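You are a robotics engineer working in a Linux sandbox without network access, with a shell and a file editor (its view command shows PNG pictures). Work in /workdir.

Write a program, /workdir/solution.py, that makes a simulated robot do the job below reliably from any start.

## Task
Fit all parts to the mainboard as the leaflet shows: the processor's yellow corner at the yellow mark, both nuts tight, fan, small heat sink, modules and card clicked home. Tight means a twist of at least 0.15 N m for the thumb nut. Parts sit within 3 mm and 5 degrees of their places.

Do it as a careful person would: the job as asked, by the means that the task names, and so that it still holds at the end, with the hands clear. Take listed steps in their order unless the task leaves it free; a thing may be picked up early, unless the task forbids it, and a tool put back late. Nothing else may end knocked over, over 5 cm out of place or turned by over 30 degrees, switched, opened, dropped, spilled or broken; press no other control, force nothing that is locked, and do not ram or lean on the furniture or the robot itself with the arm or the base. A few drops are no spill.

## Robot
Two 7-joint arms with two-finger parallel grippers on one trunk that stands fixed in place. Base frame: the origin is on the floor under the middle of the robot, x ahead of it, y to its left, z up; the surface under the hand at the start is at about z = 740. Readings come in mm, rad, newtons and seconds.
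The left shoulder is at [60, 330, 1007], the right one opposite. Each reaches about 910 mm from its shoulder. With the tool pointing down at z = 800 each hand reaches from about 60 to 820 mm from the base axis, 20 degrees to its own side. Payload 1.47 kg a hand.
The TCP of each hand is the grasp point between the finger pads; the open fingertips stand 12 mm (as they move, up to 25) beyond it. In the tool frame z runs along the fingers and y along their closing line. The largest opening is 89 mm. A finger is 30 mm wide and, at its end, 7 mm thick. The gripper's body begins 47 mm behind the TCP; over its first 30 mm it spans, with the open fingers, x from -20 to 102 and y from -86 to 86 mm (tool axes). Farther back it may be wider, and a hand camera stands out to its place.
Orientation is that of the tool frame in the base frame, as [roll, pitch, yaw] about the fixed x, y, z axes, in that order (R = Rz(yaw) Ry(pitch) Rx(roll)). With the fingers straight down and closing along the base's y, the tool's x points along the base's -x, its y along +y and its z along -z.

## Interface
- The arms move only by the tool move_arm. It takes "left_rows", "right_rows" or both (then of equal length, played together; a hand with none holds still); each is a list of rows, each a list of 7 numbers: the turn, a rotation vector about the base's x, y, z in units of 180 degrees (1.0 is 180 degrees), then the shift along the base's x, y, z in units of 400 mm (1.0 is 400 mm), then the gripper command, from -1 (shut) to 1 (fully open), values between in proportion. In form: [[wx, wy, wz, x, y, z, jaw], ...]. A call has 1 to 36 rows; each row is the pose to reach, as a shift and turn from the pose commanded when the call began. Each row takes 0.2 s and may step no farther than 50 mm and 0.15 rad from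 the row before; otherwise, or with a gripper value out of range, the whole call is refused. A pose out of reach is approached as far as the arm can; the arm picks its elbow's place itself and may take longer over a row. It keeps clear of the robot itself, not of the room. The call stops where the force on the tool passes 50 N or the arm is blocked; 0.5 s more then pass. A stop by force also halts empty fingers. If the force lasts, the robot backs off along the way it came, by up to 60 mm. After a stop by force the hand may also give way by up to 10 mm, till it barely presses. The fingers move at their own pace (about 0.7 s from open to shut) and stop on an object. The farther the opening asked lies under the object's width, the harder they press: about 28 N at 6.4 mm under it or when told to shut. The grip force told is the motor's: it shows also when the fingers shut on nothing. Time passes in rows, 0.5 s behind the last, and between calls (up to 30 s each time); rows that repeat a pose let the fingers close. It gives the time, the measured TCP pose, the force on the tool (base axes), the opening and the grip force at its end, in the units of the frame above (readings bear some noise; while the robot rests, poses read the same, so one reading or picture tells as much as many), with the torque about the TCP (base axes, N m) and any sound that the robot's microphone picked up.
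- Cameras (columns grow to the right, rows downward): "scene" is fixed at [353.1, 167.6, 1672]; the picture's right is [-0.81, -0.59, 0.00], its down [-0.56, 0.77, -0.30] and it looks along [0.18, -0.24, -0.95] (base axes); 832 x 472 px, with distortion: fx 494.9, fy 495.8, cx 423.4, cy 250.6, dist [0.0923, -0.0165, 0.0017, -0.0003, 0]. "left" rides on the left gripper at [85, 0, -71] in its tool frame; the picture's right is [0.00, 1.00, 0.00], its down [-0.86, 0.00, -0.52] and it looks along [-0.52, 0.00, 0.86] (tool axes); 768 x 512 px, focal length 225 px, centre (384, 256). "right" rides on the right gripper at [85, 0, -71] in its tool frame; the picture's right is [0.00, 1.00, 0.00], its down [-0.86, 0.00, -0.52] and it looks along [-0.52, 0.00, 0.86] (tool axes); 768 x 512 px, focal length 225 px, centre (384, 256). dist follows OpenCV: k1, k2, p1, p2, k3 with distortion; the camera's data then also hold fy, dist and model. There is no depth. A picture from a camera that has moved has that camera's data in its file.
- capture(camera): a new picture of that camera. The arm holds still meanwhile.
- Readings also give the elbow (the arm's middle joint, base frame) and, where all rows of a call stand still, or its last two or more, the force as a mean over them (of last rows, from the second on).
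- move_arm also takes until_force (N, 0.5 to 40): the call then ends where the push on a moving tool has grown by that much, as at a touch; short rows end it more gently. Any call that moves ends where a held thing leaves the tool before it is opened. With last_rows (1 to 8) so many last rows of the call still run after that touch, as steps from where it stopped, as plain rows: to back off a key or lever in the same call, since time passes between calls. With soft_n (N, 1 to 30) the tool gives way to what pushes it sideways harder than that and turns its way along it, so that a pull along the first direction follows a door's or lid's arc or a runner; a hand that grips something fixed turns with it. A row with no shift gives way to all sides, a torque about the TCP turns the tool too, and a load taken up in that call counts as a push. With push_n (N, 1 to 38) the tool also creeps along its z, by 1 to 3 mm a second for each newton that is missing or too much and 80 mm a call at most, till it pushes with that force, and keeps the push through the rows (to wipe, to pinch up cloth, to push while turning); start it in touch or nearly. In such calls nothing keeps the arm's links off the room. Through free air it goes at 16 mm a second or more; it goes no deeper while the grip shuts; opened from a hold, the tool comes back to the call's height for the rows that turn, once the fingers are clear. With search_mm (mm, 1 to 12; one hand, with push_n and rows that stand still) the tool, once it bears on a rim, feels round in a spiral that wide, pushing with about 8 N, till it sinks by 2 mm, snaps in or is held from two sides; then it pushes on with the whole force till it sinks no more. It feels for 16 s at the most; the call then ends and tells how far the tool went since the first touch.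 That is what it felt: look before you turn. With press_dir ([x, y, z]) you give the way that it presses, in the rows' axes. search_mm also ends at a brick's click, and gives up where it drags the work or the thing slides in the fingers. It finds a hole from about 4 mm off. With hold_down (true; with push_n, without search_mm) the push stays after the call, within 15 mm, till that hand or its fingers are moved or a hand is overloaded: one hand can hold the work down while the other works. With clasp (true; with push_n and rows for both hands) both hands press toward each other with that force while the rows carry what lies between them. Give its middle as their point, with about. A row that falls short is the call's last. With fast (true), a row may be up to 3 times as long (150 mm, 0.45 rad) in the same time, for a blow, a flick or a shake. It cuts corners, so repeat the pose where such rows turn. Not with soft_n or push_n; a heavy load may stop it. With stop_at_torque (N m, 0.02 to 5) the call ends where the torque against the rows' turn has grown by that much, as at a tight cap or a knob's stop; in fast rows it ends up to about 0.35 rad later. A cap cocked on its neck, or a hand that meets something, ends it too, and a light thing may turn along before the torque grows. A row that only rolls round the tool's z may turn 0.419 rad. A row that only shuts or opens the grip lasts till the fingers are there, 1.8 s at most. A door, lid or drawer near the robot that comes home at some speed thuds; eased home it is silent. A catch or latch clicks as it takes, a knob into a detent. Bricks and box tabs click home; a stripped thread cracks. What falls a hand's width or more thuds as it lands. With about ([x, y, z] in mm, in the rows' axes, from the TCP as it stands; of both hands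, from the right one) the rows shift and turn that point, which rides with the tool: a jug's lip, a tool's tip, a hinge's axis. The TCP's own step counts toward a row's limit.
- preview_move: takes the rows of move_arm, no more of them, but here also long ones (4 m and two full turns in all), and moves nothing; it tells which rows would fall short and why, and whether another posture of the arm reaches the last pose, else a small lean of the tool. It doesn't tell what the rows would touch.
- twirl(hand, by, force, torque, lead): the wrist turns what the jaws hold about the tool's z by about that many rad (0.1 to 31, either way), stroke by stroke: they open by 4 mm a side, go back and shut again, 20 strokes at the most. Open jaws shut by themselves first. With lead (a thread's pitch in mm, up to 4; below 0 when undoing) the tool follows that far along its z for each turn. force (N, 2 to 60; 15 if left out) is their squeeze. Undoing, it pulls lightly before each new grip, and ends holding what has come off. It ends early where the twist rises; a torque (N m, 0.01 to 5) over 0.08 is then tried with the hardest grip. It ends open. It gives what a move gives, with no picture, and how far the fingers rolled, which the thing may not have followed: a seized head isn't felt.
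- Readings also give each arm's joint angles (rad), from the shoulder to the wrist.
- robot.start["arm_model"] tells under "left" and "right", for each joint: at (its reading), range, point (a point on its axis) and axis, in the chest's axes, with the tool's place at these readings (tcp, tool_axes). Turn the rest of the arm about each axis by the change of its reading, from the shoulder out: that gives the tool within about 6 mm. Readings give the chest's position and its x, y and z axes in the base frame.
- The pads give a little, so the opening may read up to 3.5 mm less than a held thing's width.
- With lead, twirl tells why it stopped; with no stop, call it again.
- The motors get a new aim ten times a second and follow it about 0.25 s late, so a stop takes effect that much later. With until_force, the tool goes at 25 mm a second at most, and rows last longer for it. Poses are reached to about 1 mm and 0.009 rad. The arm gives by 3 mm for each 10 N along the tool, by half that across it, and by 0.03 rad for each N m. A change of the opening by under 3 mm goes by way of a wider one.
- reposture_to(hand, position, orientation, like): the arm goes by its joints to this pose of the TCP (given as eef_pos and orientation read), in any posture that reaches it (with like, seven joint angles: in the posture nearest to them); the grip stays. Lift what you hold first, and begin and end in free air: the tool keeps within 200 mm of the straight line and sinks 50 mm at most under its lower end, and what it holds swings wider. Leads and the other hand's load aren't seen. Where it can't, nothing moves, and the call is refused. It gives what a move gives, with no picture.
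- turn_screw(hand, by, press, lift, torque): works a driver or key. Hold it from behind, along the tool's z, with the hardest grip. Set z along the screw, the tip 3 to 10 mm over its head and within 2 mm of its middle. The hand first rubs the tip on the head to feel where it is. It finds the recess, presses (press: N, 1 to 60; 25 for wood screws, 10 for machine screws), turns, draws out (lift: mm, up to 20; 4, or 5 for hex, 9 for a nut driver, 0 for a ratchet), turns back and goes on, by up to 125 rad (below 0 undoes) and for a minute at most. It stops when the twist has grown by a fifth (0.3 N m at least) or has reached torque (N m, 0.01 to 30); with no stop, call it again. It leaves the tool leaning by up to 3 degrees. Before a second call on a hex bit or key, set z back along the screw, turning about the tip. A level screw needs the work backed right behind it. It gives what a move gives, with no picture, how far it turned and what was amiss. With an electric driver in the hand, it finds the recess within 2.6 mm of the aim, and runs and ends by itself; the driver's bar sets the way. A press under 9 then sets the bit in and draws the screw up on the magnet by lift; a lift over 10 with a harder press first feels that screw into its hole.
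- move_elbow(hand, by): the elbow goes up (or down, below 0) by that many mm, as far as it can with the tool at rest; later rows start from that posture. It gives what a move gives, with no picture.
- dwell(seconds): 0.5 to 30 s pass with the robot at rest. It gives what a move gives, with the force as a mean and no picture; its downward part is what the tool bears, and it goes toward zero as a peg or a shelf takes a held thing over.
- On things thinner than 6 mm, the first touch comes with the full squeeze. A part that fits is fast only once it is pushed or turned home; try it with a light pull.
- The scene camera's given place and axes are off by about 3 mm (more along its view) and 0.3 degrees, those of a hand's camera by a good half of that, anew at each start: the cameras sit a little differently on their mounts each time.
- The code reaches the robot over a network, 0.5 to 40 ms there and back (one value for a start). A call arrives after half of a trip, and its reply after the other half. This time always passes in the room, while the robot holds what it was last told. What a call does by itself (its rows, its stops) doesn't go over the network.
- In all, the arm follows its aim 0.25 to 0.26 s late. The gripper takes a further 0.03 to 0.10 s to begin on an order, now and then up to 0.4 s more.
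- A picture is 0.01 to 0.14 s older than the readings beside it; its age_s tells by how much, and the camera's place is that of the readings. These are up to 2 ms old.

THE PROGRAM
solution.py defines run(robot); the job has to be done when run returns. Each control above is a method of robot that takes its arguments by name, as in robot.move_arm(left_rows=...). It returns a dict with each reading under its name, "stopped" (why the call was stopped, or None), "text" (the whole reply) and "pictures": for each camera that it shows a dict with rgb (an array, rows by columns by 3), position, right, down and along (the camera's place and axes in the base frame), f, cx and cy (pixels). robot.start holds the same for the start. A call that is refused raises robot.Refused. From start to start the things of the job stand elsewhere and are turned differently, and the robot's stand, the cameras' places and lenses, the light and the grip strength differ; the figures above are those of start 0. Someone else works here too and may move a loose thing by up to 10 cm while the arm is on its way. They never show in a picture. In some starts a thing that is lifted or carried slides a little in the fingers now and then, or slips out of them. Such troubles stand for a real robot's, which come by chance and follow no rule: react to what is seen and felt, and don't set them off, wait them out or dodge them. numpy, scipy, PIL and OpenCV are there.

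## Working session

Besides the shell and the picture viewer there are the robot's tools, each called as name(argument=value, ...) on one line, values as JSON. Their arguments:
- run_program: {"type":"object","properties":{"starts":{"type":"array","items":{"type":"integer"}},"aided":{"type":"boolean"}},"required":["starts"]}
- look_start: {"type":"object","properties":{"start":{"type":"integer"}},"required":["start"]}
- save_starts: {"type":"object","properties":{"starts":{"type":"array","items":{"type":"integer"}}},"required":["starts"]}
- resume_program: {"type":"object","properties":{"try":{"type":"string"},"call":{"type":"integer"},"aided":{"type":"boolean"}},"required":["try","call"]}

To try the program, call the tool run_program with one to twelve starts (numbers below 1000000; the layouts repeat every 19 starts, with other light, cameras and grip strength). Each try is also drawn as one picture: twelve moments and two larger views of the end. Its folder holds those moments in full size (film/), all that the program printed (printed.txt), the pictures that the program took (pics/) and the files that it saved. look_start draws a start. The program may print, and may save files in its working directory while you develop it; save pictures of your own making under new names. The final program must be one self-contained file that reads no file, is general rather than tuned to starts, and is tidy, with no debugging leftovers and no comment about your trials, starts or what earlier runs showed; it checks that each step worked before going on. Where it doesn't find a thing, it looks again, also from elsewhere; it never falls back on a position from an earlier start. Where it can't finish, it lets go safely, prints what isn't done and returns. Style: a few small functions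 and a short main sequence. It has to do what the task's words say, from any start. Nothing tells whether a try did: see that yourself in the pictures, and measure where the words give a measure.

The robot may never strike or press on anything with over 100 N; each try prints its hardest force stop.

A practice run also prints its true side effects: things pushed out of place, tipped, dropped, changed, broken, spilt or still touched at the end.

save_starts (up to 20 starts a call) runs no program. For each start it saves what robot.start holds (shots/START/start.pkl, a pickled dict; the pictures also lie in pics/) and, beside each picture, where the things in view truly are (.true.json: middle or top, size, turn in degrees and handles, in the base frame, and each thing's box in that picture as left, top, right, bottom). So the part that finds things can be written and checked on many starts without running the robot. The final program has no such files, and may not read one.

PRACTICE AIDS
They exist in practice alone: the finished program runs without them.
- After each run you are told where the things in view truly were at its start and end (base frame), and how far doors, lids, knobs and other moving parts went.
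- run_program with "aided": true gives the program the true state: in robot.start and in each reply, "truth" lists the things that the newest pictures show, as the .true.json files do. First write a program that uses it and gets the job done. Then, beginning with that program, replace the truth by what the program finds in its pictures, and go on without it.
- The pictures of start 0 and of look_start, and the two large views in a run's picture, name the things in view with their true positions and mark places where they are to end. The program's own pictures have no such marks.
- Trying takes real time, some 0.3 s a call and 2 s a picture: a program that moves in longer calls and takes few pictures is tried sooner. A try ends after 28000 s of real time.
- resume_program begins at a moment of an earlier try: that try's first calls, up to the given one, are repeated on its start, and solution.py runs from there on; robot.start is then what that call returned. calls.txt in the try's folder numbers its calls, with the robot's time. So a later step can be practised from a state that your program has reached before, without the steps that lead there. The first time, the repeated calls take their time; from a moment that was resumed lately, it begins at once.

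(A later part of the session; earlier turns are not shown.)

```bash
cd /workdir; cat src/a_head.py src/c_kit.py src/i_job.py
```

```text
"""Assembles the mainboard kit in the order of its leaflet.

Every thing is described by a few convex solids.  The hand cameras find a thing
by matching its top view, then by fitting its edges.  Each part is picked up,
measured in the fingers, pressed home by force and checked before the next.
Lengths are in mm, angles in degrees unless said otherwise.
"""
import collections
import contextlib
import dataclasses
import functools
import itertools
import math

import cv2
import numpy as np
from scipy.ndimage import gaussian_filter
from scipy.spatial import ConvexHull
from scipy.spatial.transform import Rotation

TABLE_Z = 740.0


class Trouble(Exception):
    """A step did not work."""


class Lost(Trouble):
    """A part is not where it was thought to be."""


# ---------------------------------------------------------------- poses

def pose(x=0.0, y=0.0, z=0.0, yaw=0.0, pitch=0.0, roll=0.0):
    frame = np.eye(4)
    frame[:3, :3] = Rotation.from_euler("xyz", [roll, pitch, yaw], degrees=True).as_matrix()
    frame[:3, 3] = x, y, z
    return frame


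def nudge(step):
    """The pose of a small shift (3 values) and rotation vector (3 values)."""
    frame = np.eye(4)
    frame[:3, :3] = cv2.Rodrigues(np.radians(step[3:6]))[0]
    frame[:3, 3] = step[:3]
    return frame


def gap(a, b):
    """Shift and rotation vector from pose a to pose b, in a's axes."""
    between = inv(a) @ b
    return np.r_[between[:3, 3], Rotation.from_matrix(between[:3, :3]).as_rotvec(degrees=True)]


def moved(frame, points):
    return np.asarray(points, float) @ frame[:3, :3].T + frame[:3, 3]


def raised(frame, height):
    return pose(z=height) @ frame


def behind(hand, distance):
    return hand @ pose(z=-distance)


def yaw_of(frame):
    return math.degrees(math.atan2(-frame[0, 1], frame[1, 1]))


def unit(vectors):
    return vectors / np.maximum(np.linalg.norm(vectors, axis=-1, keepdims=True), 1e-9)


inv, norm = np.linalg.inv, np.linalg.norm


# ---------------------------------------------------------------- the kit

def triangle(x, y, leg, height):
    return prism([(x, y), (x + leg, y), (x, y + leg)], height - 0.5, height, YELLOW)


def both(values=(1,)):
    return [sign * value for value in values for sign in (-1, 1)]


def guides(x, y, half, leg, wall, high, colour):
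    """Four angled guides at the corners of a square on the board."""
    return [box(x + a * (half - along / 2), y + b * (half - across / 2), along / 2, across / 2, 15.5, high, colour)
            for a in both() for b in both() for along, across in ((leg, wall), (wall, leg))]


BOARD = Shape(
    [box(0, 0, 89.4, 89.4, 0, 7.6, STEEL, 2), box(0, 0, 85, 85, 9.1, 15.5, GREEN, 1),
     box(0, 18, 26, 26, 15.5, 20, WHITE), triangle(-37.1, -19.1, 14.3, 15.7),
     box(-66, -15, 11, 11, 15.5, 17, DARK), box(62, -20, 9, 6.2, 15.5, 17, DARK),
     box(0, 72, 36.1, 4.25, 15.5, 26, BROWN), box(-68, 58, 12.8, 4.4, 15.5, 27, PITCH),
     box(68, 58, 15, 6.5, 15.5, 26, WHITE)]
    + [box(0, y, 70, 3.9, 15.5, 23.6, PITCH) for y in (-43, -67)]
    + [box(x, y, 1.5, 3.9, 23.6, 32, PITCH) for x in both([68.5]) for y in (-43, -67)]
    + [box(x, y, 1.8, 2.2, 15.5, 36, WHITE) for x in both([72]) for y in (-43, -67)]
    + guides(0, 18, 23.5, 13, 2.8, 27.2, WHITE) + guides(-66, -15, 15.5, 7.6, 2, 21.8, PITCH)
    + [disc(x, y, 3.1, 15.5, 26.5, PITCH, 6, STEEL)
       for x, y in [(x, 53) for x in range(-30, 31, 10)] + [(-75.5, 26), (-75.5, 36), (76, 6), (76, 16), (76, 26)]]
    + [disc(x, y, 2.8, 15.5, 16.5, STEEL, 8) for x in both([79]) for y in both([79])]
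    + [disc(x, 18, 4, 15.5, 28.5, BRASS, 6) for x in both([50])]
    + [disc(x, 18, 2.5, 28.5, 45, STEEL, 6) for x in both([50])])
PARTS_HOLDER = Shape(
    [box(0, 0, 50, 78, 0, 8, BLACK, 3), box(-24, -44, 13, 13, 8, 18, BLACK),
     box(-26, 8, 13.5, 4.9, 8, 17, BLACK), box(0, 54, 15.5, 6.5, 8, 17, BLACK)]
    + [disc(30, y, 1.9, 8, 18, BLACK, 4) for y in (-6, -52)])
CARD_HOLDER = Shape(
    [box(0, 0, 50, 78, 0, 8, BLACK, 3), box(35, 0, 4, 36, 8, 17, BLACK)]
    + [box(x, 0, 3.9, 70, 8, 15, BLACK) for x in (-35, 0)])
PROCESSOR = Shape(
    [box(0, 0, 20, 20, 2, 4, MOSS), box(0, 0, 18, 18, 0, 2, GOLD), triangle(-19.6, -19.6, 13.2, 4.2),
     prism([(15.8, -15.8), (15.8, 15.8), (-15.8, 15.8), (-15.8, -7.9), (-7.9, -15.8)], 4, 6.85, STEEL)])
SINK_FOOT = [box(0, 0, 26, 26, 0, 7, ALLOY), box(0, 0, 25, 25.8, 7, 7.1, DARK),
             box(0, 0, 58.2, 7.2, 4.6, 5.9, BLACK, 1)]
LARGE_SINK = Shape(
    SINK_FOOT + [box(x, 0, 0.5, 26, 7, 25.6, FINS) for x in np.linspace(-25.5, 25.5, 13)],
    rough=SINK_FOOT + [box(0, 0, 25, 26, 7, 25.6, FINS)] + [box(x, 0, 0.5, 26, 7, 25.6, ALLOY) for x in both([25.5])])
NUT = Shape([disc(0, 0, 10.8, 22.7, 32.5, DARK), disc(0, 0, 4.6, 3, 22.7, GOLD, 8), disc(0, 0, 6.2, 0, 3, GOLD, 8)])
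FAN = Shape([box(0, 0, 25, 25, 0, 15, BLACK, 2), disc(0, 0, 10.9, 14, 15.1, YELLOW)])
SMALL_SINK = Shape([box(0, 0, 13, 13, 0, 3, SKY), box(0, 0, 13, 13, 3, 18, BLUE)])
FLASH = Shape([box(0, 0, 13.6, 3.5, 12, 38, ORANGE), box(0, 0, 12, 3, 0, 12, BLACK),
               box(0, 0, 11.4, 3.6, 18, 32, WHITE)])
CELL = Shape([disc(0, 0, 10, -1.5, 1.5, STEEL, 16)], shiny=True)
CARD = Shape([box(0, 0, 45.8, 0.8, 12.5, 58.5, NAVY), box(0, 0, 33, 0.8, 0, 12.5, GOLD),
              box(0, -3.1, 13, 2.3, 21, 44.3, BRASS)])
MEMORY = Shape([box(0, 0, 61.6, 3, 9.7, 32.2, RED), box(0, 0, 66.5, 0.8, 6, 30.5, GREEN),
                box(0, 0, 66.5, 0.8, 0, 6, GOLD), box(-31, -2.8, 24, 0.3, 13, 30, WHITE)])


@dataclasses.dataclass(eq=False)
class Thing:
    """Something of the job.  Its place is kept relative to its base: a holder, a hand or the board."""
    name: str
    shape: Shape
    base: object = None
    place: np.ndarray = None
    period: int = 360       # it looks and fits the same after this turn
    ribs: float = 0         # pitch of a pattern along x that can mislead a fit

    @property
    def frame(self):
        return self.place if self.base is None else self.base.frame @ self.place

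    @property
    def known(self):
        return self.place is not None and getattr(self.base, "known", True)

    def alike(self, frame):
        """The poses that cannot be told from this one."""
        return [frame @ pose(yaw=turn) for turn in range(0, 360, self.period)]

    def put(self, frame, base=None):
        self.base, self.place = base, frame if base is None else inv(base.frame) @ frame


@dataclasses.dataclass(eq=False)
class Part(Thing):
    seat: np.ndarray = None   # its pose on the board
    pinches: tuple = ()       # closing axes, middle and half sizes of the blocks that the fingers can grip
    fastening: str = "click"
    push: float = 4           # the force that brings it home, N
    entry: float = 12         # height over the seat where it may first touch the board
    release: float = 0        # height over the seat where the hand has to let go of it
    slotted: bool = False     # whether it stands in a long slot
    turns: tuple = (0,)       # the turns that look alike from below, though they do not fit alike
    fallen: bool = False      # whether it may lie any way up
    home: tuple = None

    def __post_init__(self):
        self.home = self.base, self.place


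def kit():
    """The board, the holders, and the parts in the order of the leaflet."""
    board = Thing("mainboard", BOARD)
    rack, stand = Thing("parts holder", PARTS_HOLDER), Thing("card holder", CARD_HOLDER)
    parts = [
        Part("processor", PROCESSOR, rack, pose(-24, -44, 18),
             seat=pose(0, 18, 20), fastening="press", push=10, release=8.4, turns=(0, 90, 180, 270),
             pinches=(("xy", (0, 0, 3), (20, 20, 1)), ("z", (0, 0, 3.4), (14, 14, 3.4)))),
        Part("large heat sink", LARGE_SINK, period=180, ribs=4.25,
             seat=pose(0, 18, 26.8), fastening="rest", entry=16,
             pinches=(("y", (0, 0, 13), (26, 26, 12.6)), ("x", (0, 0, 16.6), (26, 26, 9)))),
        *(Part(f"{which} thumb nut", NUT, rack, pose(30, y, 8), period=30,
               seat=pose(x, 18, 32.7), fastening="screw", entry=14, release=4.9,
               pinches=(("y", (0, 0, 27.6), (1, 10.8, 4.9)), ("y", (0, 0, 13), (1, 4.6, 9)),
                        ("y", (0, 0, 1.5), (1, 6.2, 1.5)), ("z", (0, 0, 16.25), (4, 4, 16.25))))
          for which, y, x in (("first", -6, 50), ("second", -52, -50))),
        Part("fan", FAN, period=90,
             seat=pose(0, 18, 51.5), push=10, entry=8,
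             pinches=(("y", (0, 0, 7.5), (23, 25, 7.5)), ("z", (0, 0, 7.5), (24, 24, 7.5)))),
        Part("small heat sink", SMALL_SINK, period=90,
             seat=pose(-66, -15, 16.8), push=10, entry=6,
             pinches=(("y", (0, 0, 9), (13, 13, 9)), ("z", (0, 0, 9), (13, 13, 9)))),
        Part("flash module", FLASH, rack, pose(0, 54, 8), period=180,
             seat=pose(68, 58, 17), push=15,
             pinches=(("y", (0, 0, 25), (13.6, 3.5, 13)), ("x", (0, 0, 25), (13.6, 3.5, 13)),
                      ("z", (0, 0, 19), (12, 3, 19)))),
        Part("clock cell", CELL, rack, pose(-26, 8, 18, roll=90), period=45,
             seat=pose(-68, 58, 26.6, roll=90), fastening="rest", release=0.6,
             pinches=(("z", (0, 0, 0), (7, 7, 1.5)), ("y", (0, 0, 0), (1, 10, 1.5)))),
        Part("video card", CARD, stand, pose(35, 0, 8, 90, 0, 2),
             seat=pose(0, 72, 16.8), push=21, slotted=True,
             pinches=(("y", (0, -2.3, 32.6), (13, 3.1, 11.6)), ("y", (0, 0, 35.5), (45, 0.8, 23)),
                      ("xz", (0, -3.1, 32.65), (13, 2.3, 11.65)), ("z", (0, 0, 29.25), (33, 0.8, 29.25)))),
        *(Part(f"{which} memory module", MEMORY, stand, pose(x, 0, 8, 90, 0, 2),
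               seat=pose(0, y, 17), push=25, entry=16, slotted=True,
               pinches=(("y", (0, 0, 21), (61, 3.2, 11.2)), ("z", (0, 0, 16.1), (61, 0.8, 16.1))))
          for which, x, y in (("first", 0, -43), ("second", -35, -67)))]
    return board, [rack, stand], parts


# ---------------------------------------------------------------- carrying

HOVER = 45
MEETING = (490, 0)


def take(arm, part, grip):
    """Shuts the fingers on the part, a little deeper if they slide off; returns whether they have it."""
    arm.go(behind(part.frame @ grip.hand, 25))
    for hand in (behind(part.frame @ grip.hand, -deeper) for deeper in (0, 1.3)):
        arm.go(hand, step=4, until_force=5)
        if norm(gap(arm.frame, hand)) > 4.5:
            break
        if norm((hand - arm.frame)[:3, 3]) > 1:
            arm.shift(*(hand - arm.frame)[:3, 3])
        error = gap(arm.frame, hand)
        arm.jaws(0)
        if -3.5 < arm.width - grip.width < 2.5 and arm.width > grip.width / 2:
            part.put(arm.frame @ nudge(error * (1, 0, 1, 0, 1, 0)) @ inv(grip.hand), arm)
            arm.held, arm.span = part, grip.width
            return True
        if arm.width < grip.width / 2:
            arm.go(behind(arm.aim, 6))
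        arm.jaws(grip.width + PLAY)
    let_go(arm, grip.width + PLAY)
    return False


def let_go(arm, opening, distance=HOVER):
    arm.unload()
    arm.jaws(opening)
    arm.go(behind(arm.aim, min(distance, 30)), step=10)
    arm.go(behind(arm.aim, max(0, distance - 30)))


def shove(bench, part):
    """Sweeps a part that lies where the fingers cannot grip it toward open ground."""
    arm, middle = bench.nearest_arm(part.frame), moved(part.frame, part.shape.middle)
    corners, covered, sweeps = moved(part.frame, part.shape.dots), depth_gauge(bench.scene(part)), []
    for angle, turn, aside, depth in itertools.product(range(0, 360, 15), range(0, 360, 90), (-7, 0, 7), (2, 5, 9)):
        way, height = pose(yaw=angle)[:3, 0], corners[:, 2].max() - depth
        hand = pose(*middle[:2], height + fingertip(0), angle) @ pose(y=aside, yaw=turn) @ DOWN
        back = ((middle - corners[corners[:, 2] > height - 1]) @ way).max() + (18.5 if turn % 180 == 0 else 11)
        path = [pose(*way * along) @ hand for along in np.linspace(-back, 30 - back, 4)]
        cost = sum(crowding(bench, frame, 0, 0, part) for frame in path) + arm.strain(hand) + 10 / depth + back / 5
        ground = covered(corners + way * np.reshape((10, 20, 35), (3, 1, 1)))
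        sweeps.append((cost + abs(aside) / 3 + np.interp(ground, (-15, 0, 6), (-30, 0, 54)).mean(), path[0], path[-1]))
    cost, start, end = cheapest(*sweeps)
    if cost > LIMIT:
        raise Trouble(f"the {part.name} lies out of the fingers' reach")
    note('RESULT shove', part.name, round(cost, 1), desc(start), desc(end))
    bench.misses.append(start)
    arm.opening = 0
    arm.travel(raised(start, HOVER))
    arm.go(start, end, step=3, until_force=5)
    arm.unload()
    arm.go(raised(arm.aim, HOVER), step=10)


def pick(bench, part):
    """Finds the part, grips it and draws it straight up; returns the Hold that it is to be fitted with."""
    for attempt in range(5):
        first, last = plan(bench, part)
        if first is None:
            shove(bench, part)
            raise Lost(f"the {part.name} had to be pushed free")
        arm = first.arm
        part.put(first.frame, part.base)
        bench.use(arm)
        arm.opening = first.grip.width + PLAY
        arm.travel(behind(part.frame @ first.grip.hand, HOVER))
        found_often = part.fallen and attempt > 1
        if (found_often or bench.see(part, arm, [arm.look()])) and norm(gap(first.frame, part.frame)) < 8:
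            if not take(arm, part, first.grip):
                bench.misses.append(part.frame @ first.grip.hand)
                raise Lost(f"the fingers missed the {part.name}")
            arm.go(raised(arm.aim, 20), step=5)
            return last
    raise Trouble(f"the {part.name} cannot be made out")


def meeting_pose(hands):
    """A pose of the part above the table that suits both arms, given each arm's hand in the part's frame."""
    (right, first), (left, second) = sorted(hands, key=lambda pair: pair[0].side)
    turn = Rotation.align_vectors([[0, 1, 0]], [first[:3, 2] - second[:3, 2]])[0]
    level = nudge(np.r_[0, 0, 0, turn.as_rotvec(degrees=True)])
    corners = np.vstack([moved(hand, hand_shape(20).corners) for hand in (first, second)])
    choices = []
    for pitch, roll, yaw in itertools.product(range(0, 360, 15), (-20, 0, 20), (-30, 0, 30)):
        frame = pose(*MEETING, 0, yaw, 0, roll) @ pose(pitch=pitch) @ level
        frame = raised(frame, TRAVEL_Z - moved(frame, corners)[:, 2].min())
        cost = sum(arm.strain(frame @ hand) + (tilt_of(frame @ hand) / 45) ** 2 for arm, hand in hands)
        choices.append((cost, frame))
    return cheapest(*choices)[1]


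def hand_over(bench, giver, hold):
    """Passes the held part to the other hand; returns the Hold that it is to be fitted with, or None."""
    part, taker = giver.held, hold.arm
    for _ in range(3):
        giver.travel(meeting_pose([(giver, inv(part.place)), (taker, hold.grip.hand)]) @ inv(part.place))
        taker.opening, expected = hold.grip.width + PLAY, part.frame
        taker.travel(behind(expected @ hold.grip.hand, 130))
        taker.go(behind(expected @ hold.grip.hand, 35))
        bench.see_held(giver, [giver.look(), taker.look()], LOOSE_IN_HAND, part.turns)
        if norm(gap(expected, part.frame)) < 15 and take(taker, part, hold.grip):
            giver.held = None
            let_go(giver, giver.span + 6, 130)
            giver.park()
            return hold
        taker.go(behind(taker.aim, 90))
        hold = plan_taking(bench, giver)
        if hold is None:
            break
    taker.park()


def set_down(bench, arm):
    """Lays what the arm holds on the freest bit of the table."""
    part, spots = arm.held, grid_over(bench.area + [[10, 0], [-35, 0]], 10).reshape(-1, 2)
    dots = np.vstack([moved(frame, shape.dots[::3])[:, :2] for shape, frame in bench.scene(part)])
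    hands = [arm.upright(*spot, TABLE_Z + 40, 0) for spot in spots]
    hand = cheapest(*((arm.strain(hand) - norm(dots - hand[:2, 3], axis=1).min(), hand) for hand in hands))[1]
    corners = np.vstack([hand_shape(round(arm.width)).corners, moved(part.place, part.shape.corners)])
    hand = raised(hand, TABLE_Z - moved(hand, corners)[:, 2].min())
    arm.travel(raised(hand, 25))
    arm.go(raised(hand, -5), step=3, until_force=3)
    arm.release().fallen = True
    let_go(arm, arm.span + PLAY)


# ---------------------------------------------------------------- fitting

def line_up(bench, arm, goal, height, slack):
    """Holds the part over its goal on the board, and measures board and part afresh."""
    def hand():
        return bench.board.frame @ goal @ inv(arm.held.place)

    for _ in range(4):
        expected = hand()
        arm.travel(raised(expected, height))
        view = arm.look()
        bench.see_held(arm, [view], slack)
        if bench.see(bench.board, arm, [view]) and norm(gap(expected, hand())) < 8:
            return
    raise Trouble("the mainboard cannot be made out")


def press(arm, goal, limit):
    """Pushes the held part down in line with its goal, until it clicks, resists or strays."""
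    for _ in range(25):
        error = (goal - arm.held.frame)[:3, 3]
        note('      rel', (-error).round(1))
        if arm.clicked or arm.force[2] > limit or norm(error[:2]) > 2.5 or error[2] > 9:
            return
        arm.shift(*(0.5 * error[:2] + 0.06 * arm.force[:2]), -1.2)


def coax(arm, goal):
    """Helps a part that bears on a rim into its opening: along a slot, or else round in a spiral."""
    arm.unload(5)
    if arm.held.slotted:
        arm.follow([pose(*goal[:3, 0] * along) @ arm.aim for along in (1.2, 2.4, 0, -1.2, -2.4, 0)])
    else:
        arm.follow([arm.aim] * 2, push_n=max(arm.held.push, 8), search_mm=4, press_dir=[0, 0, -1])
        arm.aim = arm.frame


def insert(arm, goal):
    """Lowers the held part to its goal; returns whether it is in its opening."""
    part, arm.clicked = arm.held, False
    arm.go(raised(goal, part.entry + 2 - part.release) @ inv(part.place), step=5, until_force=4)
    arm.go(raised(goal, -1) @ inv(part.place), step=1.5, until_force=3)
    for attempt in range(3):
        if part.fastening != "press":
            press(arm, goal, part.push)
        error = (part.frame - goal)[:3, 3]
        note('RESULT insert', part.name, error.round(1), arm.clicked)
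        if arm.clicked or part.fastening != "click" and error[2] < 1.5 or norm(error[:2]) > 4 or attempt == 2:
            break
        coax(arm, goal)
    return arm.clicked or error[2] < (4 if part.slotted else 1.5) and norm(error[:2]) < 2.5


def place(bench, arm, goal, slack):
    """Sets the held part into its place on the board and lets go of it; returns whether it clicked."""
    part = arm.held
    line_up(bench, arm, goal, 75, slack)
    for _ in range(4):
        line_up(bench, arm, goal, part.entry + 10, slack)
        if insert(arm, bench.board.frame @ goal):
            arm.release().put(bench.board.frame @ raised(goal, -part.release - 0.5), bench.board)
            part.fallen = False
            let_go(arm, arm.span + PLAY - 4)
            if part.fastening == "rest":
                bench.see(part, arm, [arm.look()])
            return arm.clicked
        arm.unload()
        arm.go(raised(arm.aim, 25), step=5)
        slack = LOOSE_IN_HAND
    set_down(bench, arm)
    raise Lost(f"the {part.name} did not go in")


def carry(bench, part):
    """Takes a part from where it is to its place; returns whether it clicked home."""
    hold, picker = pick(bench, part), part.base
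    if hold and hold.arm is not picker:
        hold = hand_over(bench, picker, hold)
    if hold is None:
        set_down(bench, picker)
        raise Lost(f"the {part.name} had to be laid down")
    slack = LOOSE_IN_HAND if part.fallen or hold.arm is not picker else IN_HAND
    return place(bench, hold.arm, inv(bench.board.frame) @ hold.frame, slack)


def press_down(bench, part):
    """Draws a part over its seat with the shut fingers and presses on it; returns whether it is home."""
    arm = bench.nearest_arm(part.frame)
    seat = cheapest(*((norm(gap(seat, part.frame)), seat) for seat in part.alike(bench.board.frame @ part.seat)))[1]
    top = seat @ pose(0, 3.5 * part.slotted, part.shape.high[2])
    hand = cheapest(*((arm.strain(hand), hand) for hand in (top @ pose(yaw=turn) @ DOWN for turn in (0, 180))))[1]
    hand = arm.within_reach(behind(hand, fingertip(0)))
    x, y, _, _, _, yaw = gap(seat, part.frame)
    touch = seat @ pose(x, y, 0, yaw) @ inv(seat) @ hand
    arm.opening, arm.clicked = 0, False
    arm.travel(raised(touch, 20))
    arm.go(raised(touch, -2), step=1.5, until_force=3)
    if norm((x, y, yaw)) > 1.5:
        arm.follow(arm.route(arm.aim, raised(hand, (arm.aim - hand)[2, 3] - 1), 1))
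    for _ in range(20):
        if arm.force[2] < part.push and not arm.clicked and (arm.frame - hand)[2, 3] > -4:
            arm.shift(0, 0, -1.2)
    error = (arm.frame - hand)[:3, 3]
    home = arm.clicked or abs(error[2]) < 1.5 and norm(error) < 5
    note('RESULT press_down', part.name, arm.clicked, error.round(1))
    arm.unload()
    arm.go(raised(hand, HOVER), step=10)
    if home:
        part.put(seat, bench.board)
    return home


def install(bench, part):
    """Brings a part home, again and again if need be."""
    for _ in range(12):
        note('=====', part.name)
        try:
            if not bench.in_seat(part):
                if carry(bench, part):
                    return
            elif part.fastening in ("rest", "screw") or press_down(bench, part):
                return
            else:
                raise Lost(f"the {part.name} is not home")
        except Lost as lost:
            note('RESULT lost', lost)
            print(f"Looking again, because {lost}.")
            bench.find_fallen(part)
    raise Trouble(f"the {part.name} keeps getting lost")


# ---------------------------------------------------------------- nuts

KNOB = 21.6


def twist_tight(arm):
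    """Twists on in short steps; returns whether the nut resists with more than the twist asked for."""
    twists = [0, 0]
    for _ in range(16):
        twists = sorted(twists + [arm.torque[2] if arm.roll(9, stop_at_torque=0.3) else 0.3])
        if twists[-3] > 0.19:
            break
    note('      torques', np.array(twists[2:]))
    return twists[-2] > 0.16


def screw(bench, nut, strokes):
    """Turns a nut down by so many strokes at most; returns whether it is tight."""
    note('=====', 'screw', nut.name)
    arm = bench.nearest_arm(nut.frame)
    first, last = TWIST_RANGE[::-arm.side]

    def around_nut():
        return arm.upright(*moved(bench.board.frame @ nut.seat, (0, 0, 23.8 + fingertip(KNOB))), first)

    arm.opening = KNOB + PLAY
    arm.travel(raised(around_nut(), HOVER))
    if not bench.see(bench.board, arm, [arm.look()]):
        arm.travel(raised(around_nut(), HOVER))
    resists = tight = False
    for _ in range(strokes):
        if not arm.go(around_nut(), step=4, until_force=6):
            break
        arm.jaws(0)
        if abs(arm.width - KNOB) > 2.5:
            break
        tight = resists and twist_tight(arm)
        resists = not (resists or arm.roll(abs(last - first), stop_at_torque=0.15))
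        arm.jaws(KNOB + PLAY)
        if tight:
            break
        arm.roll(arm.side * (arm.twist(arm.aim) - first))
    let_go(arm, KNOB + PLAY)
    note('RESULT screw', nut.name, tight)
    return tight


def tighten(bench, nuts):
    """Runs the first nut down, then tightens both in turn.  A nut that has come off is put on again."""
    screw(bench, nuts[0], 6)
    for nut in nuts[::-1] + nuts[1:]:
        for _ in range(4):
            if screw(bench, nut, 14):
                break
            bench.find_fallen(nut)
            install(bench, nut)
        else:
            raise Trouble(f"the {nut.name} does not come tight")


# ---------------------------------------------------------------- the job

def clear_away(bench, arm):
    """Frees a hand of what it still holds, and takes it away from the work."""
    try:
        if arm.held:
            arm.unload()
            set_down(bench, arm)
        arm.park()
    except (Trouble, arm.robot.Refused) as trouble:
        print(f"While clearing away, {trouble}.")


def run(robot):
    bench = Bench(robot)
    _T['bench'] = bench
    nuts = [part for part in bench.parts if part.fastening == "screw"]
    to_do = list(bench.parts)
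    try:
        bench.get_bearings()
        for part in bench.parts:
            install(bench, part)
            if part is nuts[-1]:
                tighten(bench, nuts)
            to_do.remove(part)
    except (Trouble, robot.Refused) as trouble:
        print(f"Stopped, because {trouble}. Not done:", ", ".join(part.name for part in to_do))
        note('RESULT stopped', trouble)
    finally:
        for arm in bench.arms:
            clear_away(bench, arm)
```

```bash
cd /workdir; cat src/f_arm.py src/g_bench.py
```

```text
# ---------------------------------------------------------------- arms

DOWN = pose(yaw=180, roll=180)
LENS = pose(85, 0, -71) @ pose(pitch=-31.15) @ pose(yaw=90)
WRIST_LENGTH, WRIST_OFFSET, FULL_STRETCH = 247.0, 76.0, 644.0
TWIST_RANGE = (-140, 160)
TRAVEL_Z = TABLE_Z + 95
RESTING_JOINTS = [0, -0.45, 0, 2.45, 0, 1.1, 0]


def in_axes(frames, vectors):
    """The x, y and z parts of vectors in the axes of frames."""
    return np.einsum("...ji,...j->i...", frames[..., :3, :3], vectors)


def tilt_of(hands):
    return np.degrees(np.arccos(np.clip(-hands[..., 2, 2], -1, 1)))


class Arm:
    """One arm: its readings, its moves and its camera."""

    def __init__(self, robot, name):
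        self.robot, self.name, self.side = robot, name, 1 if name == "left" else -1
        self.shoulder = np.add(robot.start["chest position"], robot.start["arm_model"][name]["point"][0])
        self.mount, self.gain = LENS, np.ones(3)
        self.held, self.span, self.clicked = None, 0.0, False
        self.read(robot.start)
        self.aim, self.opening = self.frame, min(self.width, 89.0)

    def read(self, reply):
        self.frame = pose(*reply[self.name + "_eef_pos"], *np.degrees(reply[self.name + "_orientation"])[::-1])
        self.force = np.array(reply.get(self.name + "_mean force", reply[self.name + "_ft_force"]))
        self.torque = np.array(reply[self.name + "_torque"])
        self.width = reply[self.name + "_gripper_width"]
        self.joints = reply[self.name + "_joint angles"]
        self.stopped = reply["stopped"] or ""
        self.clicked |= "snap" in str(reply.get("heard"))

    def bearing(self, frame):
        x, y = frame[:2, 3] - self.shoulder[:2]
        return math.degrees(math.atan2(y, x))

    def twist(self, hands):
        """How far the wrist is turned from its middle, where the camera is on the far side."""
        forearm = unit((hands[..., :3, 3] - self.shoulder) * (1, 1, 0)) - (0, 0, 0.6)
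        x, y, _ = in_axes(hands, forearm)
        return self.side * np.degrees(np.arctan2(y, x))

    def stretch(self, hands):
        """The distance from shoulder to wrist that a pose needs."""
        x, y, z = in_axes(hands, self.shoulder - hands[..., :3, 3])
        return np.hypot(np.hypot(x, y) - WRIST_OFFSET, z + WRIST_LENGTH)

    def strain(self, hands):
        """How awkward poses are for the arm; infinite where it cannot take them."""
        stretch, twist = self.stretch(hands), self.twist(hands)
        possible = (stretch < FULL_STRETCH + 8) & (TWIST_RANGE[0] < twist) & (twist < TWIST_RANGE[1])
        strain = np.maximum(stretch - FULL_STRETCH + 12, 0) / 2 + stretch / 200 + (twist / 130) ** 2
        return np.where(possible, strain, np.inf)

    def upright(self, x, y, z, twist):
        """A pose with the fingers straight down."""
        return pose(x, y, z, self.bearing(pose(x, y)) + self.side * twist - 180) @ DOWN

    def within_reach(self, frame, limit=FULL_STRETCH):
        """The pose, leaned toward the shoulder about its lowest point if it is too far away."""
        tip = self.held.place if self.held else pose(z=20)
        pivot = pose(*(frame @ tip)[:3, 3], self.bearing(frame))
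        for lean in np.arange(0, 45, 0.25):
            leaned = pivot @ pose(pitch=-lean) @ inv(pivot) @ frame
            if self.stretch(leaned) <= limit:
                break
        return leaned

    def route(self, start, goal, step):
        """Poses on the line between two poses, with the wrist turning the way that it can."""
        roll = self.side * (self.twist(start) - self.twist(goal))
        rest = gap(start, goal @ pose(yaw=-roll))[3:]
        shift = goal[:3, 3] - start[:3, 3]
        count = max(1, math.ceil(max(norm(shift) / step, (norm(rest[:2]) + abs(rest[2] + roll)) / 7)))
        frames = []
        for share in np.arange(1, count + 1) / count:
            frame = start @ nudge(np.r_[0, 0, 0, share * rest]) @ pose(yaw=share * roll)
            frame[:3, 3] = start[:3, 3] + share * shift
            frames.append(frame)
        return frames

    def follow(self, frames, **options):
        """Runs through the poses as far as the arm can take them; returns whether nothing stopped it."""
        rows = []
        for frame in frames[:36]:
            turn = Rotation.from_matrix(frame[:3, :3] @ self.aim[:3, :3].T).as_rotvec() / np.pi
            rows.append([*turn.tolist(), *((frame - self.aim)[:3, 3] / 400).tolist(), self.opening / 44.5 - 1])
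        self.read(self.robot.move_arm(**{self.name + "_rows": rows}, **options))
        stopped, self.aim = self.stopped, frames[len(rows) - 1]
        if not stopped and norm((self.aim - self.frame)[:3, 3]) > 2 and norm(self.force) < 3:
            self.read(self.robot.dwell(seconds=0.5))
        error = gap(self.aim, self.frame)
        self.aim = self.frame if stopped or norm(error[:3]) > 3 else self.aim @ nudge(0.4 * error)
        trace(self, frames, options)
        self.check_hold(stopped)
        rest = [] if stopped or norm(error) > 30 else frames[36:]
        if "left the tool" in stopped:    # a thing that the empty fingers only touched
            rest = frames[np.argmin([norm(gap(frame, self.frame)) for frame in frames]):]
        return self.follow(self.route(self.aim, rest[0], 40) + rest[1:], **options) if rest else not stopped

    def check_hold(self, stopped=""):
        if self.held and (self.width < self.span / 2 or "left the tool" in stopped):
            part = self.release()
            self.jaws(self.span + 10)
            raise Lost(f"the {part.name} slipped out of the fingers")

    def release(self, base=None):
        part, self.held = self.held, None
        part.put(part.frame, base)
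        return part

    def shift(self, x, y, z, **options):
        return self.follow([pose(x, y, z) @ self.aim], **options)

    def go(self, *goals, step=40, **options):
        """Moves in straight lines through the poses and comes to rest at the last."""
        frames = [self.aim]
        for goal in goals:
            frames += self.route(frames[-1], self.within_reach(goal), step)
        arrived = self.follow(frames[1:] + frames[-1:], **options)
        if not arrived and not options:
            raise Trouble(f"the {self.name} arm was stopped on its way")
        return arrived

    def cross(self, goal):
        """Goes up until the hand and what it holds pass over everything, across, and down to a pose."""
        corners = hand_shape(0).corners
        if self.held:
            corners = np.vstack([corners, moved(self.held.place, self.held.shape.corners)])
        safe = TRAVEL_Z - min((corners @ frame[2, :3]).min() for frame in self.route(self.aim, goal, 40) + [self.aim])
        over = [raised(frame, max(0, safe - frame[2, 3])) for frame in (self.aim, goal)]
        self.go(*(self.within_reach(frame, FULL_STRETCH - 15) for frame in over), goal)

    def untangle(self):
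        """Brings the arm back to its plain posture, in free air beside the work."""
        angles = Rotation.from_matrix(self.resting()[:3, :3]).as_euler("xyz").tolist()
        for rest in (raised(self.resting(), height) for height in (0, 80, 160)):
            note('RESULT untangle', np.array(self.joints))
            self.cross(rest)
            with contextlib.suppress(self.robot.Refused):
                return self.read(self.robot.reposture_to(
                    hand=self.name, position=rest[:3, 3].tolist(), orientation=angles, like=RESTING_JOINTS))

    def travel(self, goal):
        """Goes to a pose, keeping the elbow on top so that the joints stay clear of their stops."""
        if norm((goal - self.aim)[:2, 3]) < 15 and norm(gap(self.aim, goal)[3:]) < 10:
            return self.go(goal)
        if abs(self.joints[2]) > 0.6:
            self.read(self.robot.move_elbow(hand=self.name, by=150))
            note('elbow', np.array(self.joints), _T['t'], gap(self.aim, self.frame))
        if abs(self.joints[4]) > 2.4 and not self.held:
            self.untangle()
        self.cross(goal)
        if abs(self.joints[0]) > 2.6 or norm(gap(self.within_reach(goal), self.frame)) > 12:
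            self.untangle()
            self.cross(goal)

    def roll(self, angle, **options):
        """Turns the hand about its fingers, clockwise from behind."""
        shares = np.linspace(0, 1, int(abs(angle) / 23.2) + 2)[1:]
        return self.follow([self.aim @ pose(yaw=share * angle) for share in shares], **options)

    def unload(self, force=0.0):
        """Backs off until the hand presses down with no more than about this force."""
        for _ in range(5):
            excess = self.force - (0, 0, min(force, self.force[2]))
            if norm(excess) > 2.5:
                self.shift(*(excess * (0.08, 0.08, 0.3)))

    def jaws(self, opening):
        self.opening = min(opening, 89.0)
        self.follow([self.aim])

    def resting(self):
        return self.upright(400, 320 * self.side, TABLE_Z + 220, 0)

    def park(self):
        if norm((self.resting() - self.aim)[:3, 3]) > 10:
            self.travel(self.resting())

    def look(self):
        self.read(self.robot.dwell(seconds=0.5))
        self.check_hold()
        picture = self.robot.capture(camera=self.name)["pictures"][self.name]
        return View(picture, self)

    def look_at(self, x, y, height, twist):
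        self.travel(self.within_reach(self.upright(x, y, TABLE_Z + height, twist), FULL_STRETCH - 25))
        return self.look()


# ---------------------------------------------------------------- what is where

SURVEYS = [((600, 85, -70), (600, 145, 105)), ((480, 230, 0), (700, 160, 60)), ((450, 60, -110), (680, 60, 120))]
IN_SLOT, IN_HAND, LOOSE_IN_HAND = (1, 1, 0.5, 1, 1, 1), (0.05, 0.05, 5, 0.05, 0.05, 0.05), (2, 2, 3, 2, 2, 2)
FLAT, TILTED = (5, 5, 0.5, 0.1, 0.1, 8), (5, 5, 5, 8, 8, 8)
MARGIN = np.array([[-40, -70], [15, 70]])
NEAR_SEAT = {"click": (2.5, 2.5, 8, 6, 6, 6), "press": (7, 7, 9, 15, 15, 20),
             "rest": (2.5, 2.5, 2.5, 5, 5, 30), "screw": (2, 2, 8, 6, 6, 30)}
SURE = 0.45


class Bench:
    """The two arms, and what is known about the things of the job."""

    def __init__(self, robot):
        self.arms = [Arm(robot, "right"), Arm(robot, "left")]
        self.board, holders, self.parts = kit()
        self.bases = [self.board, *holders]
        self.things = self.bases + self.parts
        self.area = None    # the corners of the part of the table that the work takes up
        self.misses = []    # poses of a hand in which it failed to grip

    def scene(self, *without):
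        return [(t.shape, t.frame) for t in self.things if t.known and t not in without]

    def use(self, arm):
        for other in self.arms:
            if other is not arm:
                other.park()

    def nearest_arm(self, frame):
        """Makes way for the arm that reaches a pose more easily, and returns it."""
        arm = min(self.arms, key=lambda arm: arm.stretch(arm.upright(*frame[:3, 3], 0)))
        self.use(arm)
        return arm

    def in_seat(self, part):
        """Whether a part is so near its seat that no more than a push is needed."""
        errors = abs(np.array([gap(seat, part.frame) for seat in part.alike(self.board.frame @ part.seat)]))
        return (errors < NEAR_SEAT[part.fastening]).all(1).any()

    def judge(self, thing, frame, views, slack=ON_TABLE, reaches=(14, 10, 2.5)):
        """The thing's pose refined from a guess, and how sure the views make it."""
        slack = np.sqrt(np.kron(np.eye(2), np.square(frame[:3, :3].T)) @ np.square(slack))
        carried = [t for t in self.things if t.base is thing]
        others = self.scene(thing, *carried) + [(t.shape, frame @ t.place) for t in carried]
        best = fit(thing.shape, frame, views, others, slack, reaches)
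        while thing.ribs and slack[0] > thing.ribs:
            beside = [fit(thing.shape, best[0] @ pose(x), views, others, slack, (2.5,)) for x in both([thing.ribs])]
            if max(score for _, score in beside) < best[1] + 0.02:
                break
            best = max(beside, key=lambda found: found[1])
        like = 1 if thing.shape.shiny else likeness(thing.shape, best[0], views, others)
        note('judge', thing.name, desc(best[0]), 'moved', gap(frame, best[0]).round(1), f'edges {best[1]:.2f} like {like:.2f}')
        return best[0], best[1] * min(1, like / 0.4)

    def confirm(self, thing, views, slack=ON_TABLE, reaches=(14, 10, 2.5)):
        """Whether the views show the thing about where it was; if so its pose is corrected."""
        frame, sure = self.judge(thing, thing.frame, views, slack, reaches)
        if sure > SURE:
            thing.put(frame, thing.base)
        note('   ', truth_of(thing))
        return sure > SURE

    def see(self, thing, arm, views):
        """Whether the views show a thing about where it was.  If not, it is looked for until it is found."""
        if not isinstance(thing, Part):
            return self.confirm(thing, views) or self.find_moved(thing, arm)
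        if thing.base is not None and not self.see(thing.base, arm, views):
            return False
        slack = (IN_SLOT, (4, 2.5)) if thing.base or thing.fallen else ()
        on_its_pin = thing.fastening == "screw" and not thing.fallen
        return self.confirm(thing, views, *slack) or on_its_pin or self.find_fallen(thing)

    def see_held(self, arm, views, slack, turns=(0,)):
        """Measures how far the held part has slid in the fingers, and which of these turns it has."""
        part = arm.held
        found = [self.judge(part, raised(part.frame @ pose(yaw=turn), -slide), views, slack, (6, 2.5)) + (slide,)
                 for turn in turns for slide in (0, 4)]
        frame, sure, _ = max(found, key=lambda f: f[1] - f[2] / 80)
        if sure > SURE:
            part.put(frame, arm)
        note('   held', truth_of(part))

    def search(self, thing, views, area):
        """Looks for a thing that stands on the table somewhere in an area."""
        group = [(thing.shape, np.eye(4))] + [(t.shape, t.place) for t in self.things if t.base is thing]
        found = [(*self.judge(thing, guess, views), merit)
                 for guess, merit in candidates(group, views, area, thing.period, 3)]
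        frame, sure, _ = max(found, key=lambda f: f[1] * f[2])
        if sure > SURE - 0.05:
            thing.put(frame)
        return sure > SURE - 0.05

    def surveys(self):
        """Looks over the whole table from more and more places; yields all its views so far."""
        views = []
        for stations in SURVEYS:
            for arm in self.arms:
                self.use(arm)
                new = [arm.look_at(x, y * arm.side, 230, twist) for x, y, twist in stations]
                gain = np.mean([table_gain(view) for view in new], 0).astype(np.float32)
                arm.gain = arm.gain * gain
                for view in new:
                    view.image *= gain
                views += new
            yield views

    def survey(self, wanted):
        for views in self.surveys():
            wanted = [thing for thing in wanted if not self.search(thing, views, TABLE_AREA)]
            if not wanted:
                return
        raise Trouble("not found: " + ", ".join(thing.name for thing in wanted))

    def calibrate(self, arm):
        """Corrects the camera's place on the hand, from the board seen with the hand turned three ways."""
        self.use(arm)
        views = [arm.look_at(*self.board.frame[:2, 3], 130, twist) for twist in (90, 0, -90)]
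        frame, mount, others = self.board.frame, arm.mount, self.scene(self.board)
        for reach in (8, 6, 4, 2.5, 2.5):
            edges = [visible_edges(BOARD, frame, view, others) for view in views]
            step, score = settle(
                lambda s: [v.project(moved(frame @ pose(s[0], s[1], 0, s[2]), e.points), v.camera @ nudge(s[3:]))
                           for v, e in zip(views, edges)], edges, views, (3, 3, 1, 2, 2, 2, 0.2, 0.2, 0.2), reach)
            frame, mount = frame @ pose(step[0], step[1], 0, step[2]), mount @ nudge(step[3:])
            for view in views:
                view.camera = view.hand @ mount
        note('calibrate', arm.name, gap(LENS, mount), f'{score:.2f}', desc(frame))
        if score > 0.55:
            arm.mount = mount
            self.board.put(frame)
        return score > 0.55

    def get_bearings(self):
        for arm in self.arms:
            arm.roll(arm.side * math.degrees(arm.joints[6]))
        self.survey([thing for thing in self.things if thing.base is None])
        corners = np.vstack([moved(frame, shape.corners) for shape, frame in self.scene()])
        self.area = np.array([corners.min(0), corners.max(0)])[:, :2]
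        for arm in self.arms[::-1]:
            if not self.calibrate(arm):
                self.find_moved(self.board, arm)
                self.calibrate(arm)

    def find_moved(self, thing, arm):
        """Finds a thing that has been pushed over the table, first near where it was."""
        note('RESULT find_moved', thing.name)
        spot = thing.frame[:2, 3]
        views = [arm.look_at(*spot, 190, twist) for twist in (-80, 80)]
        if not self.search(thing, views, spot + [[-160], [160]]):
            self.survey([thing])

    def around(self, spot, distance):
        """The corners of the part of the work area that is near a spot."""
        return np.clip(spot[:2] + [[-distance], [distance]], *self.area + MARGIN)

    def look_round(self, frame, height):
        """Three views of a place, from a hand that keeps off what stands behind the work."""
        arm, (x, y) = self.nearest_arm(frame), np.clip(frame[:2, 3], self.area[0], self.area[1] - (50, 0))
        twists = (100, 0, -100) if arm.twist(arm.aim) > 0 else (-100, 0, 100)
        return [arm.look_at(x, y, height, twist) for twist in twists]

    def usual_places(self, part, views):
        """How sure the views make it that a part is in its holder or its seat; with its pose and its base."""
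        return [(*self.judge(part, base.frame @ place, views, IN_SLOT, (6, 2.5))[::-1], base)
                for base, place in (part.home, (self.board, part.seat)) if base is not None]

    def suspects(self, part, views, area):
        """Yields the poses in an area at which the views suggest a part, the likeliest first."""
        for sure, frame, _ in self.usual_places(part, views):
            if sure > 0.3:
                yield frame
        scene = self.scene(part)
        witnesses, depth = [Witness(view, scene, part.shape.rough) for view in views], depth_gauge(scene)
        for _ in range(3):
            frame = tumbled(part.shape.rough, witnesses, depth, area)[0]
            yield frame
            for witness in witnesses:
                witness.dismiss(moved(frame, part.shape.middle))

    def examine(self, part, guess, views):
        """Whether close views show a part near a guess, lying any way up; if so its pose is corrected."""
        scene, spot = self.scene(part), moved(guess, part.shape.middle)
        witnesses, depth = [Witness(view, scene, part.shape.rough) for view in views], depth_gauge(scene)
        found = [(sure + 0.15 + merit_of(frame, witnesses), frame, base)
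                 for sure, frame, base in self.usual_places(part, views)
                 if sure > SURE and norm(moved(frame, part.shape.middle) - spot) < 30]
        for wobble, slack in enumerate((FLAT, TILTED)):
            frames = tumbled(part.shape.rough, witnesses, depth, self.around(spot, 35), wobble)
            for frame in [*frames] + [guess] * wobble:
                frame, sure = self.judge(part, frame, views, slack, (6, 4, 2.5, 2.5))
                room, merit = clearance(part.shape, frame, scene), merit_of(frame, witnesses)
                score = sure + merit + 0.05 * min(0, room + 1) - 0.08 * wobble
                doubt = max(0, 0.2 - 4 * merit) if part.shape.shiny else 0
                if min(sure + merit / 4 - doubt, score) > SURE and room > -4 and merit > 0:
                    found += [(score, frame, None)] if plausible(part.shape, frame, views, scene, depth) else []
        if found:
            score, frame, base = max(found, key=lambda f: f[0])
            part.put(frame, base)
            part.fallen = base is None
            note('RESULT found', part.name, desc(frame), f'{score:.2f}', getattr(base, 'name', ''), truth_of(part))
        return bool(found)

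    def find_fallen(self, part):
        """Finds a part that has been dropped or moved, first near where it was, then all over the table."""
        views, spot = self.look_round(part.frame, 190), part.frame[:2, 3]
        for base in self.bases:
            if norm(base.frame[:2, 3] - spot) < 200 and not self.confirm(base, views):
                self.search(base, views, base.frame[:2, 3] + [[-130], [130]])
        near = self.suspects(part, views, self.around(spot, 190))
        far = (frame for views in self.surveys() for frame in self.suspects(part, views[-4:], self.area + MARGIN))
        for guess in itertools.chain(near, far):
            if self.examine(part, guess, self.look_round(guess @ pose(*part.shape.middle), 110)):
                return
        raise Trouble(f"the {part.name} cannot be found")
```

```bash
cd /workdir; cat dev/replay.py; cat dev/sub.py; cat dev/res.sh; ls runs | tail -12
```

```text
"""replay.py RUN STARTS NAME far|close [nth,...]: runs the finder again on the view triples of a run."""
exec(open('/workdir/dev/off.py').read())
import re
def truth_of(*a): return ''
def triples(run,st):
    L=open(f'/workdir/runs/{run:03d}_start{st}/log.txt').read().split('\n'); looks=[]; out=[]; name=None
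    for i,l in enumerate(L):
        m=re.search(r'look v(\d+)',l)
        if m: looks.append(int(m[1]))
        m=re.match(r'  judge (.*?) \[',l)
        if m and (m[1] in KIT) and isinstance(KIT[m[1]],Part):
            if len(looks)==3 and looks[0]>11: out.append((m[1],looks))
            looks=[]
        elif re.search(r'RESULT|=====|plan ',l): looks=[]
    return out
def setup(run,st,name,ids):
    vs=[V(run,st,i) for i in ids]; b=fake(st%19); T={t.name:t for t in b.things}
    for n,f in known(V(run,st,11)).items(): T[n].put(f,T[n].base)
    c=np.vstack([moved(f,s.corners) for s,f in b.scene()]); b.area=np.array([c.min(0),c.max(0)])[:,:2]
    for n,f in known(vs[0]).items(): T[n].put(f,T[n].base)
    part=T[name]; key=name.replace('first ','').replace('second ','')
    ts=[t for v in vs for t in tru(v,key) if t['name'] in (key,'processor '+key)]
    others=[moved(t.frame,t.shape.middle) for t in b.parts if t is not part and t.shape is part.shape]
    ts=[t for t in ts if all(norm(o-t['centre'])>8 for o in others)]
    return b,part,vs,(ts[0] if ts else None)
if __name__=='__main__':
  run=int(sys.argv[1]); mode=sys.argv[4]; only=set(map(int,sys.argv[5].split(','))) if len(sys.argv)>5 else None
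  for st in map(int,sys.argv[2].split(',')):
    for name,ids in triples(run,st):
        if sys.argv[3] not in name or only and ids[0] not in only: continue
        b,part,vs,t=setup(run,st,name,ids); far=vs[0].hand[2,3]>900; spot=vs[1].hand[:2,3]; t0=time.time()
        if far!=(mode=='far'): continue
        c=np.array(t['centre']) if t else np.zeros(3); out=f"{st} v{ids[0]} {name[-9:]} {c} d{norm(c[:2]-spot):.0f}"
        def note(*a):
            global out
            if a[0]=='RESULT found': out+=f' -> {a[3]} {a[4]}'
        if far:
            for g in b.suspects(part,vs,b.around(spot,190)):
                d=norm((moved(g,part.shape.middle)-c)[:2]); out+=f' /{d:.0f}'
                if d<25: break
            else: out+=' MISS'
        elif b.examine(part,pose(*spot,750)@pose(*-part.shape.middle),vs):
            f=part.frame; out+=f' err {(moved(f,part.shape.middle)-c).round(1)} t{np.degrees(np.arccos(np.clip(f[2,2],-1,1))):.0f}'
        else: out+=' none'
        print(out,f'{time.time()-t0:.0f}s',flush=True)
def sub(f,a,b,n=1):
    p='/workdir/src/'+f; s=open(p).read(); assert s.count(a)>=1,(f,a); open(p,'w').write(s.replace(a,b) if n==0 else s.replace(a,b,n))
def cut(f,a,b,new):
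    p='/workdir/src/'+f; s=open(p).read(); i=s.index(a); j=s.index(b,i) if b else len(s); open(p,'w').write(s[:i]+new+s[j:])
#!/bin/bash
# usage: res.sh RUN [starts]
r=$1; shift
for d in $(ls -dv /workdir/runs/${r}_start*); do s=${d##*start}; if [ $# -gt 0 ] && [[ ! " $* " =~ " $s " ]]; then continue; fi
echo -n "[$s] "; grep -h 'RESULT' $d/log.txt | sed -E 's/ *RESULT //; s/first /1/; s/second /2/; s/thumb nut/nut/; s/ heat sink//; s/memory module/mem/; s/ module//; s/processor/cpu/; s/clock //; s/video //' | python3 -c "
import sys,re
o=[]
for l in sys.stdin:
    l=l.strip(); m=re.match(r'insert (\S+) \[(.*)\] (\w+)',l)
    if m:
        e=[float(x) for x in m[2].split()]; ok=m[3]=='True' or (m[1] in('cpu','large','1nut','2nut','cell') and e[2]<1.5 and abs(e[0])+abs(e[1])<3)
        if not ok: o.append(f'{m[1]}({e[0]:.1f},{e[1]:.1f},{e[2]:.1f})')
        else: o.append(m[1][:2])
    elif l.startswith('screw'): o.append('T' if 'True' in l else 't')
    elif l.startswith('press_down'): o.append('pd'+l.split()[-2][0]+l.split()[-1])
    else: o.append('<'+l[:60]+'>')
print(' '.join(o))"; done
028_start214
028_start215
028_start216
028_start217
029_start218
029_start219
029_start220
029_start221
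029_start222
029_start223
029_start224
029_start225
```

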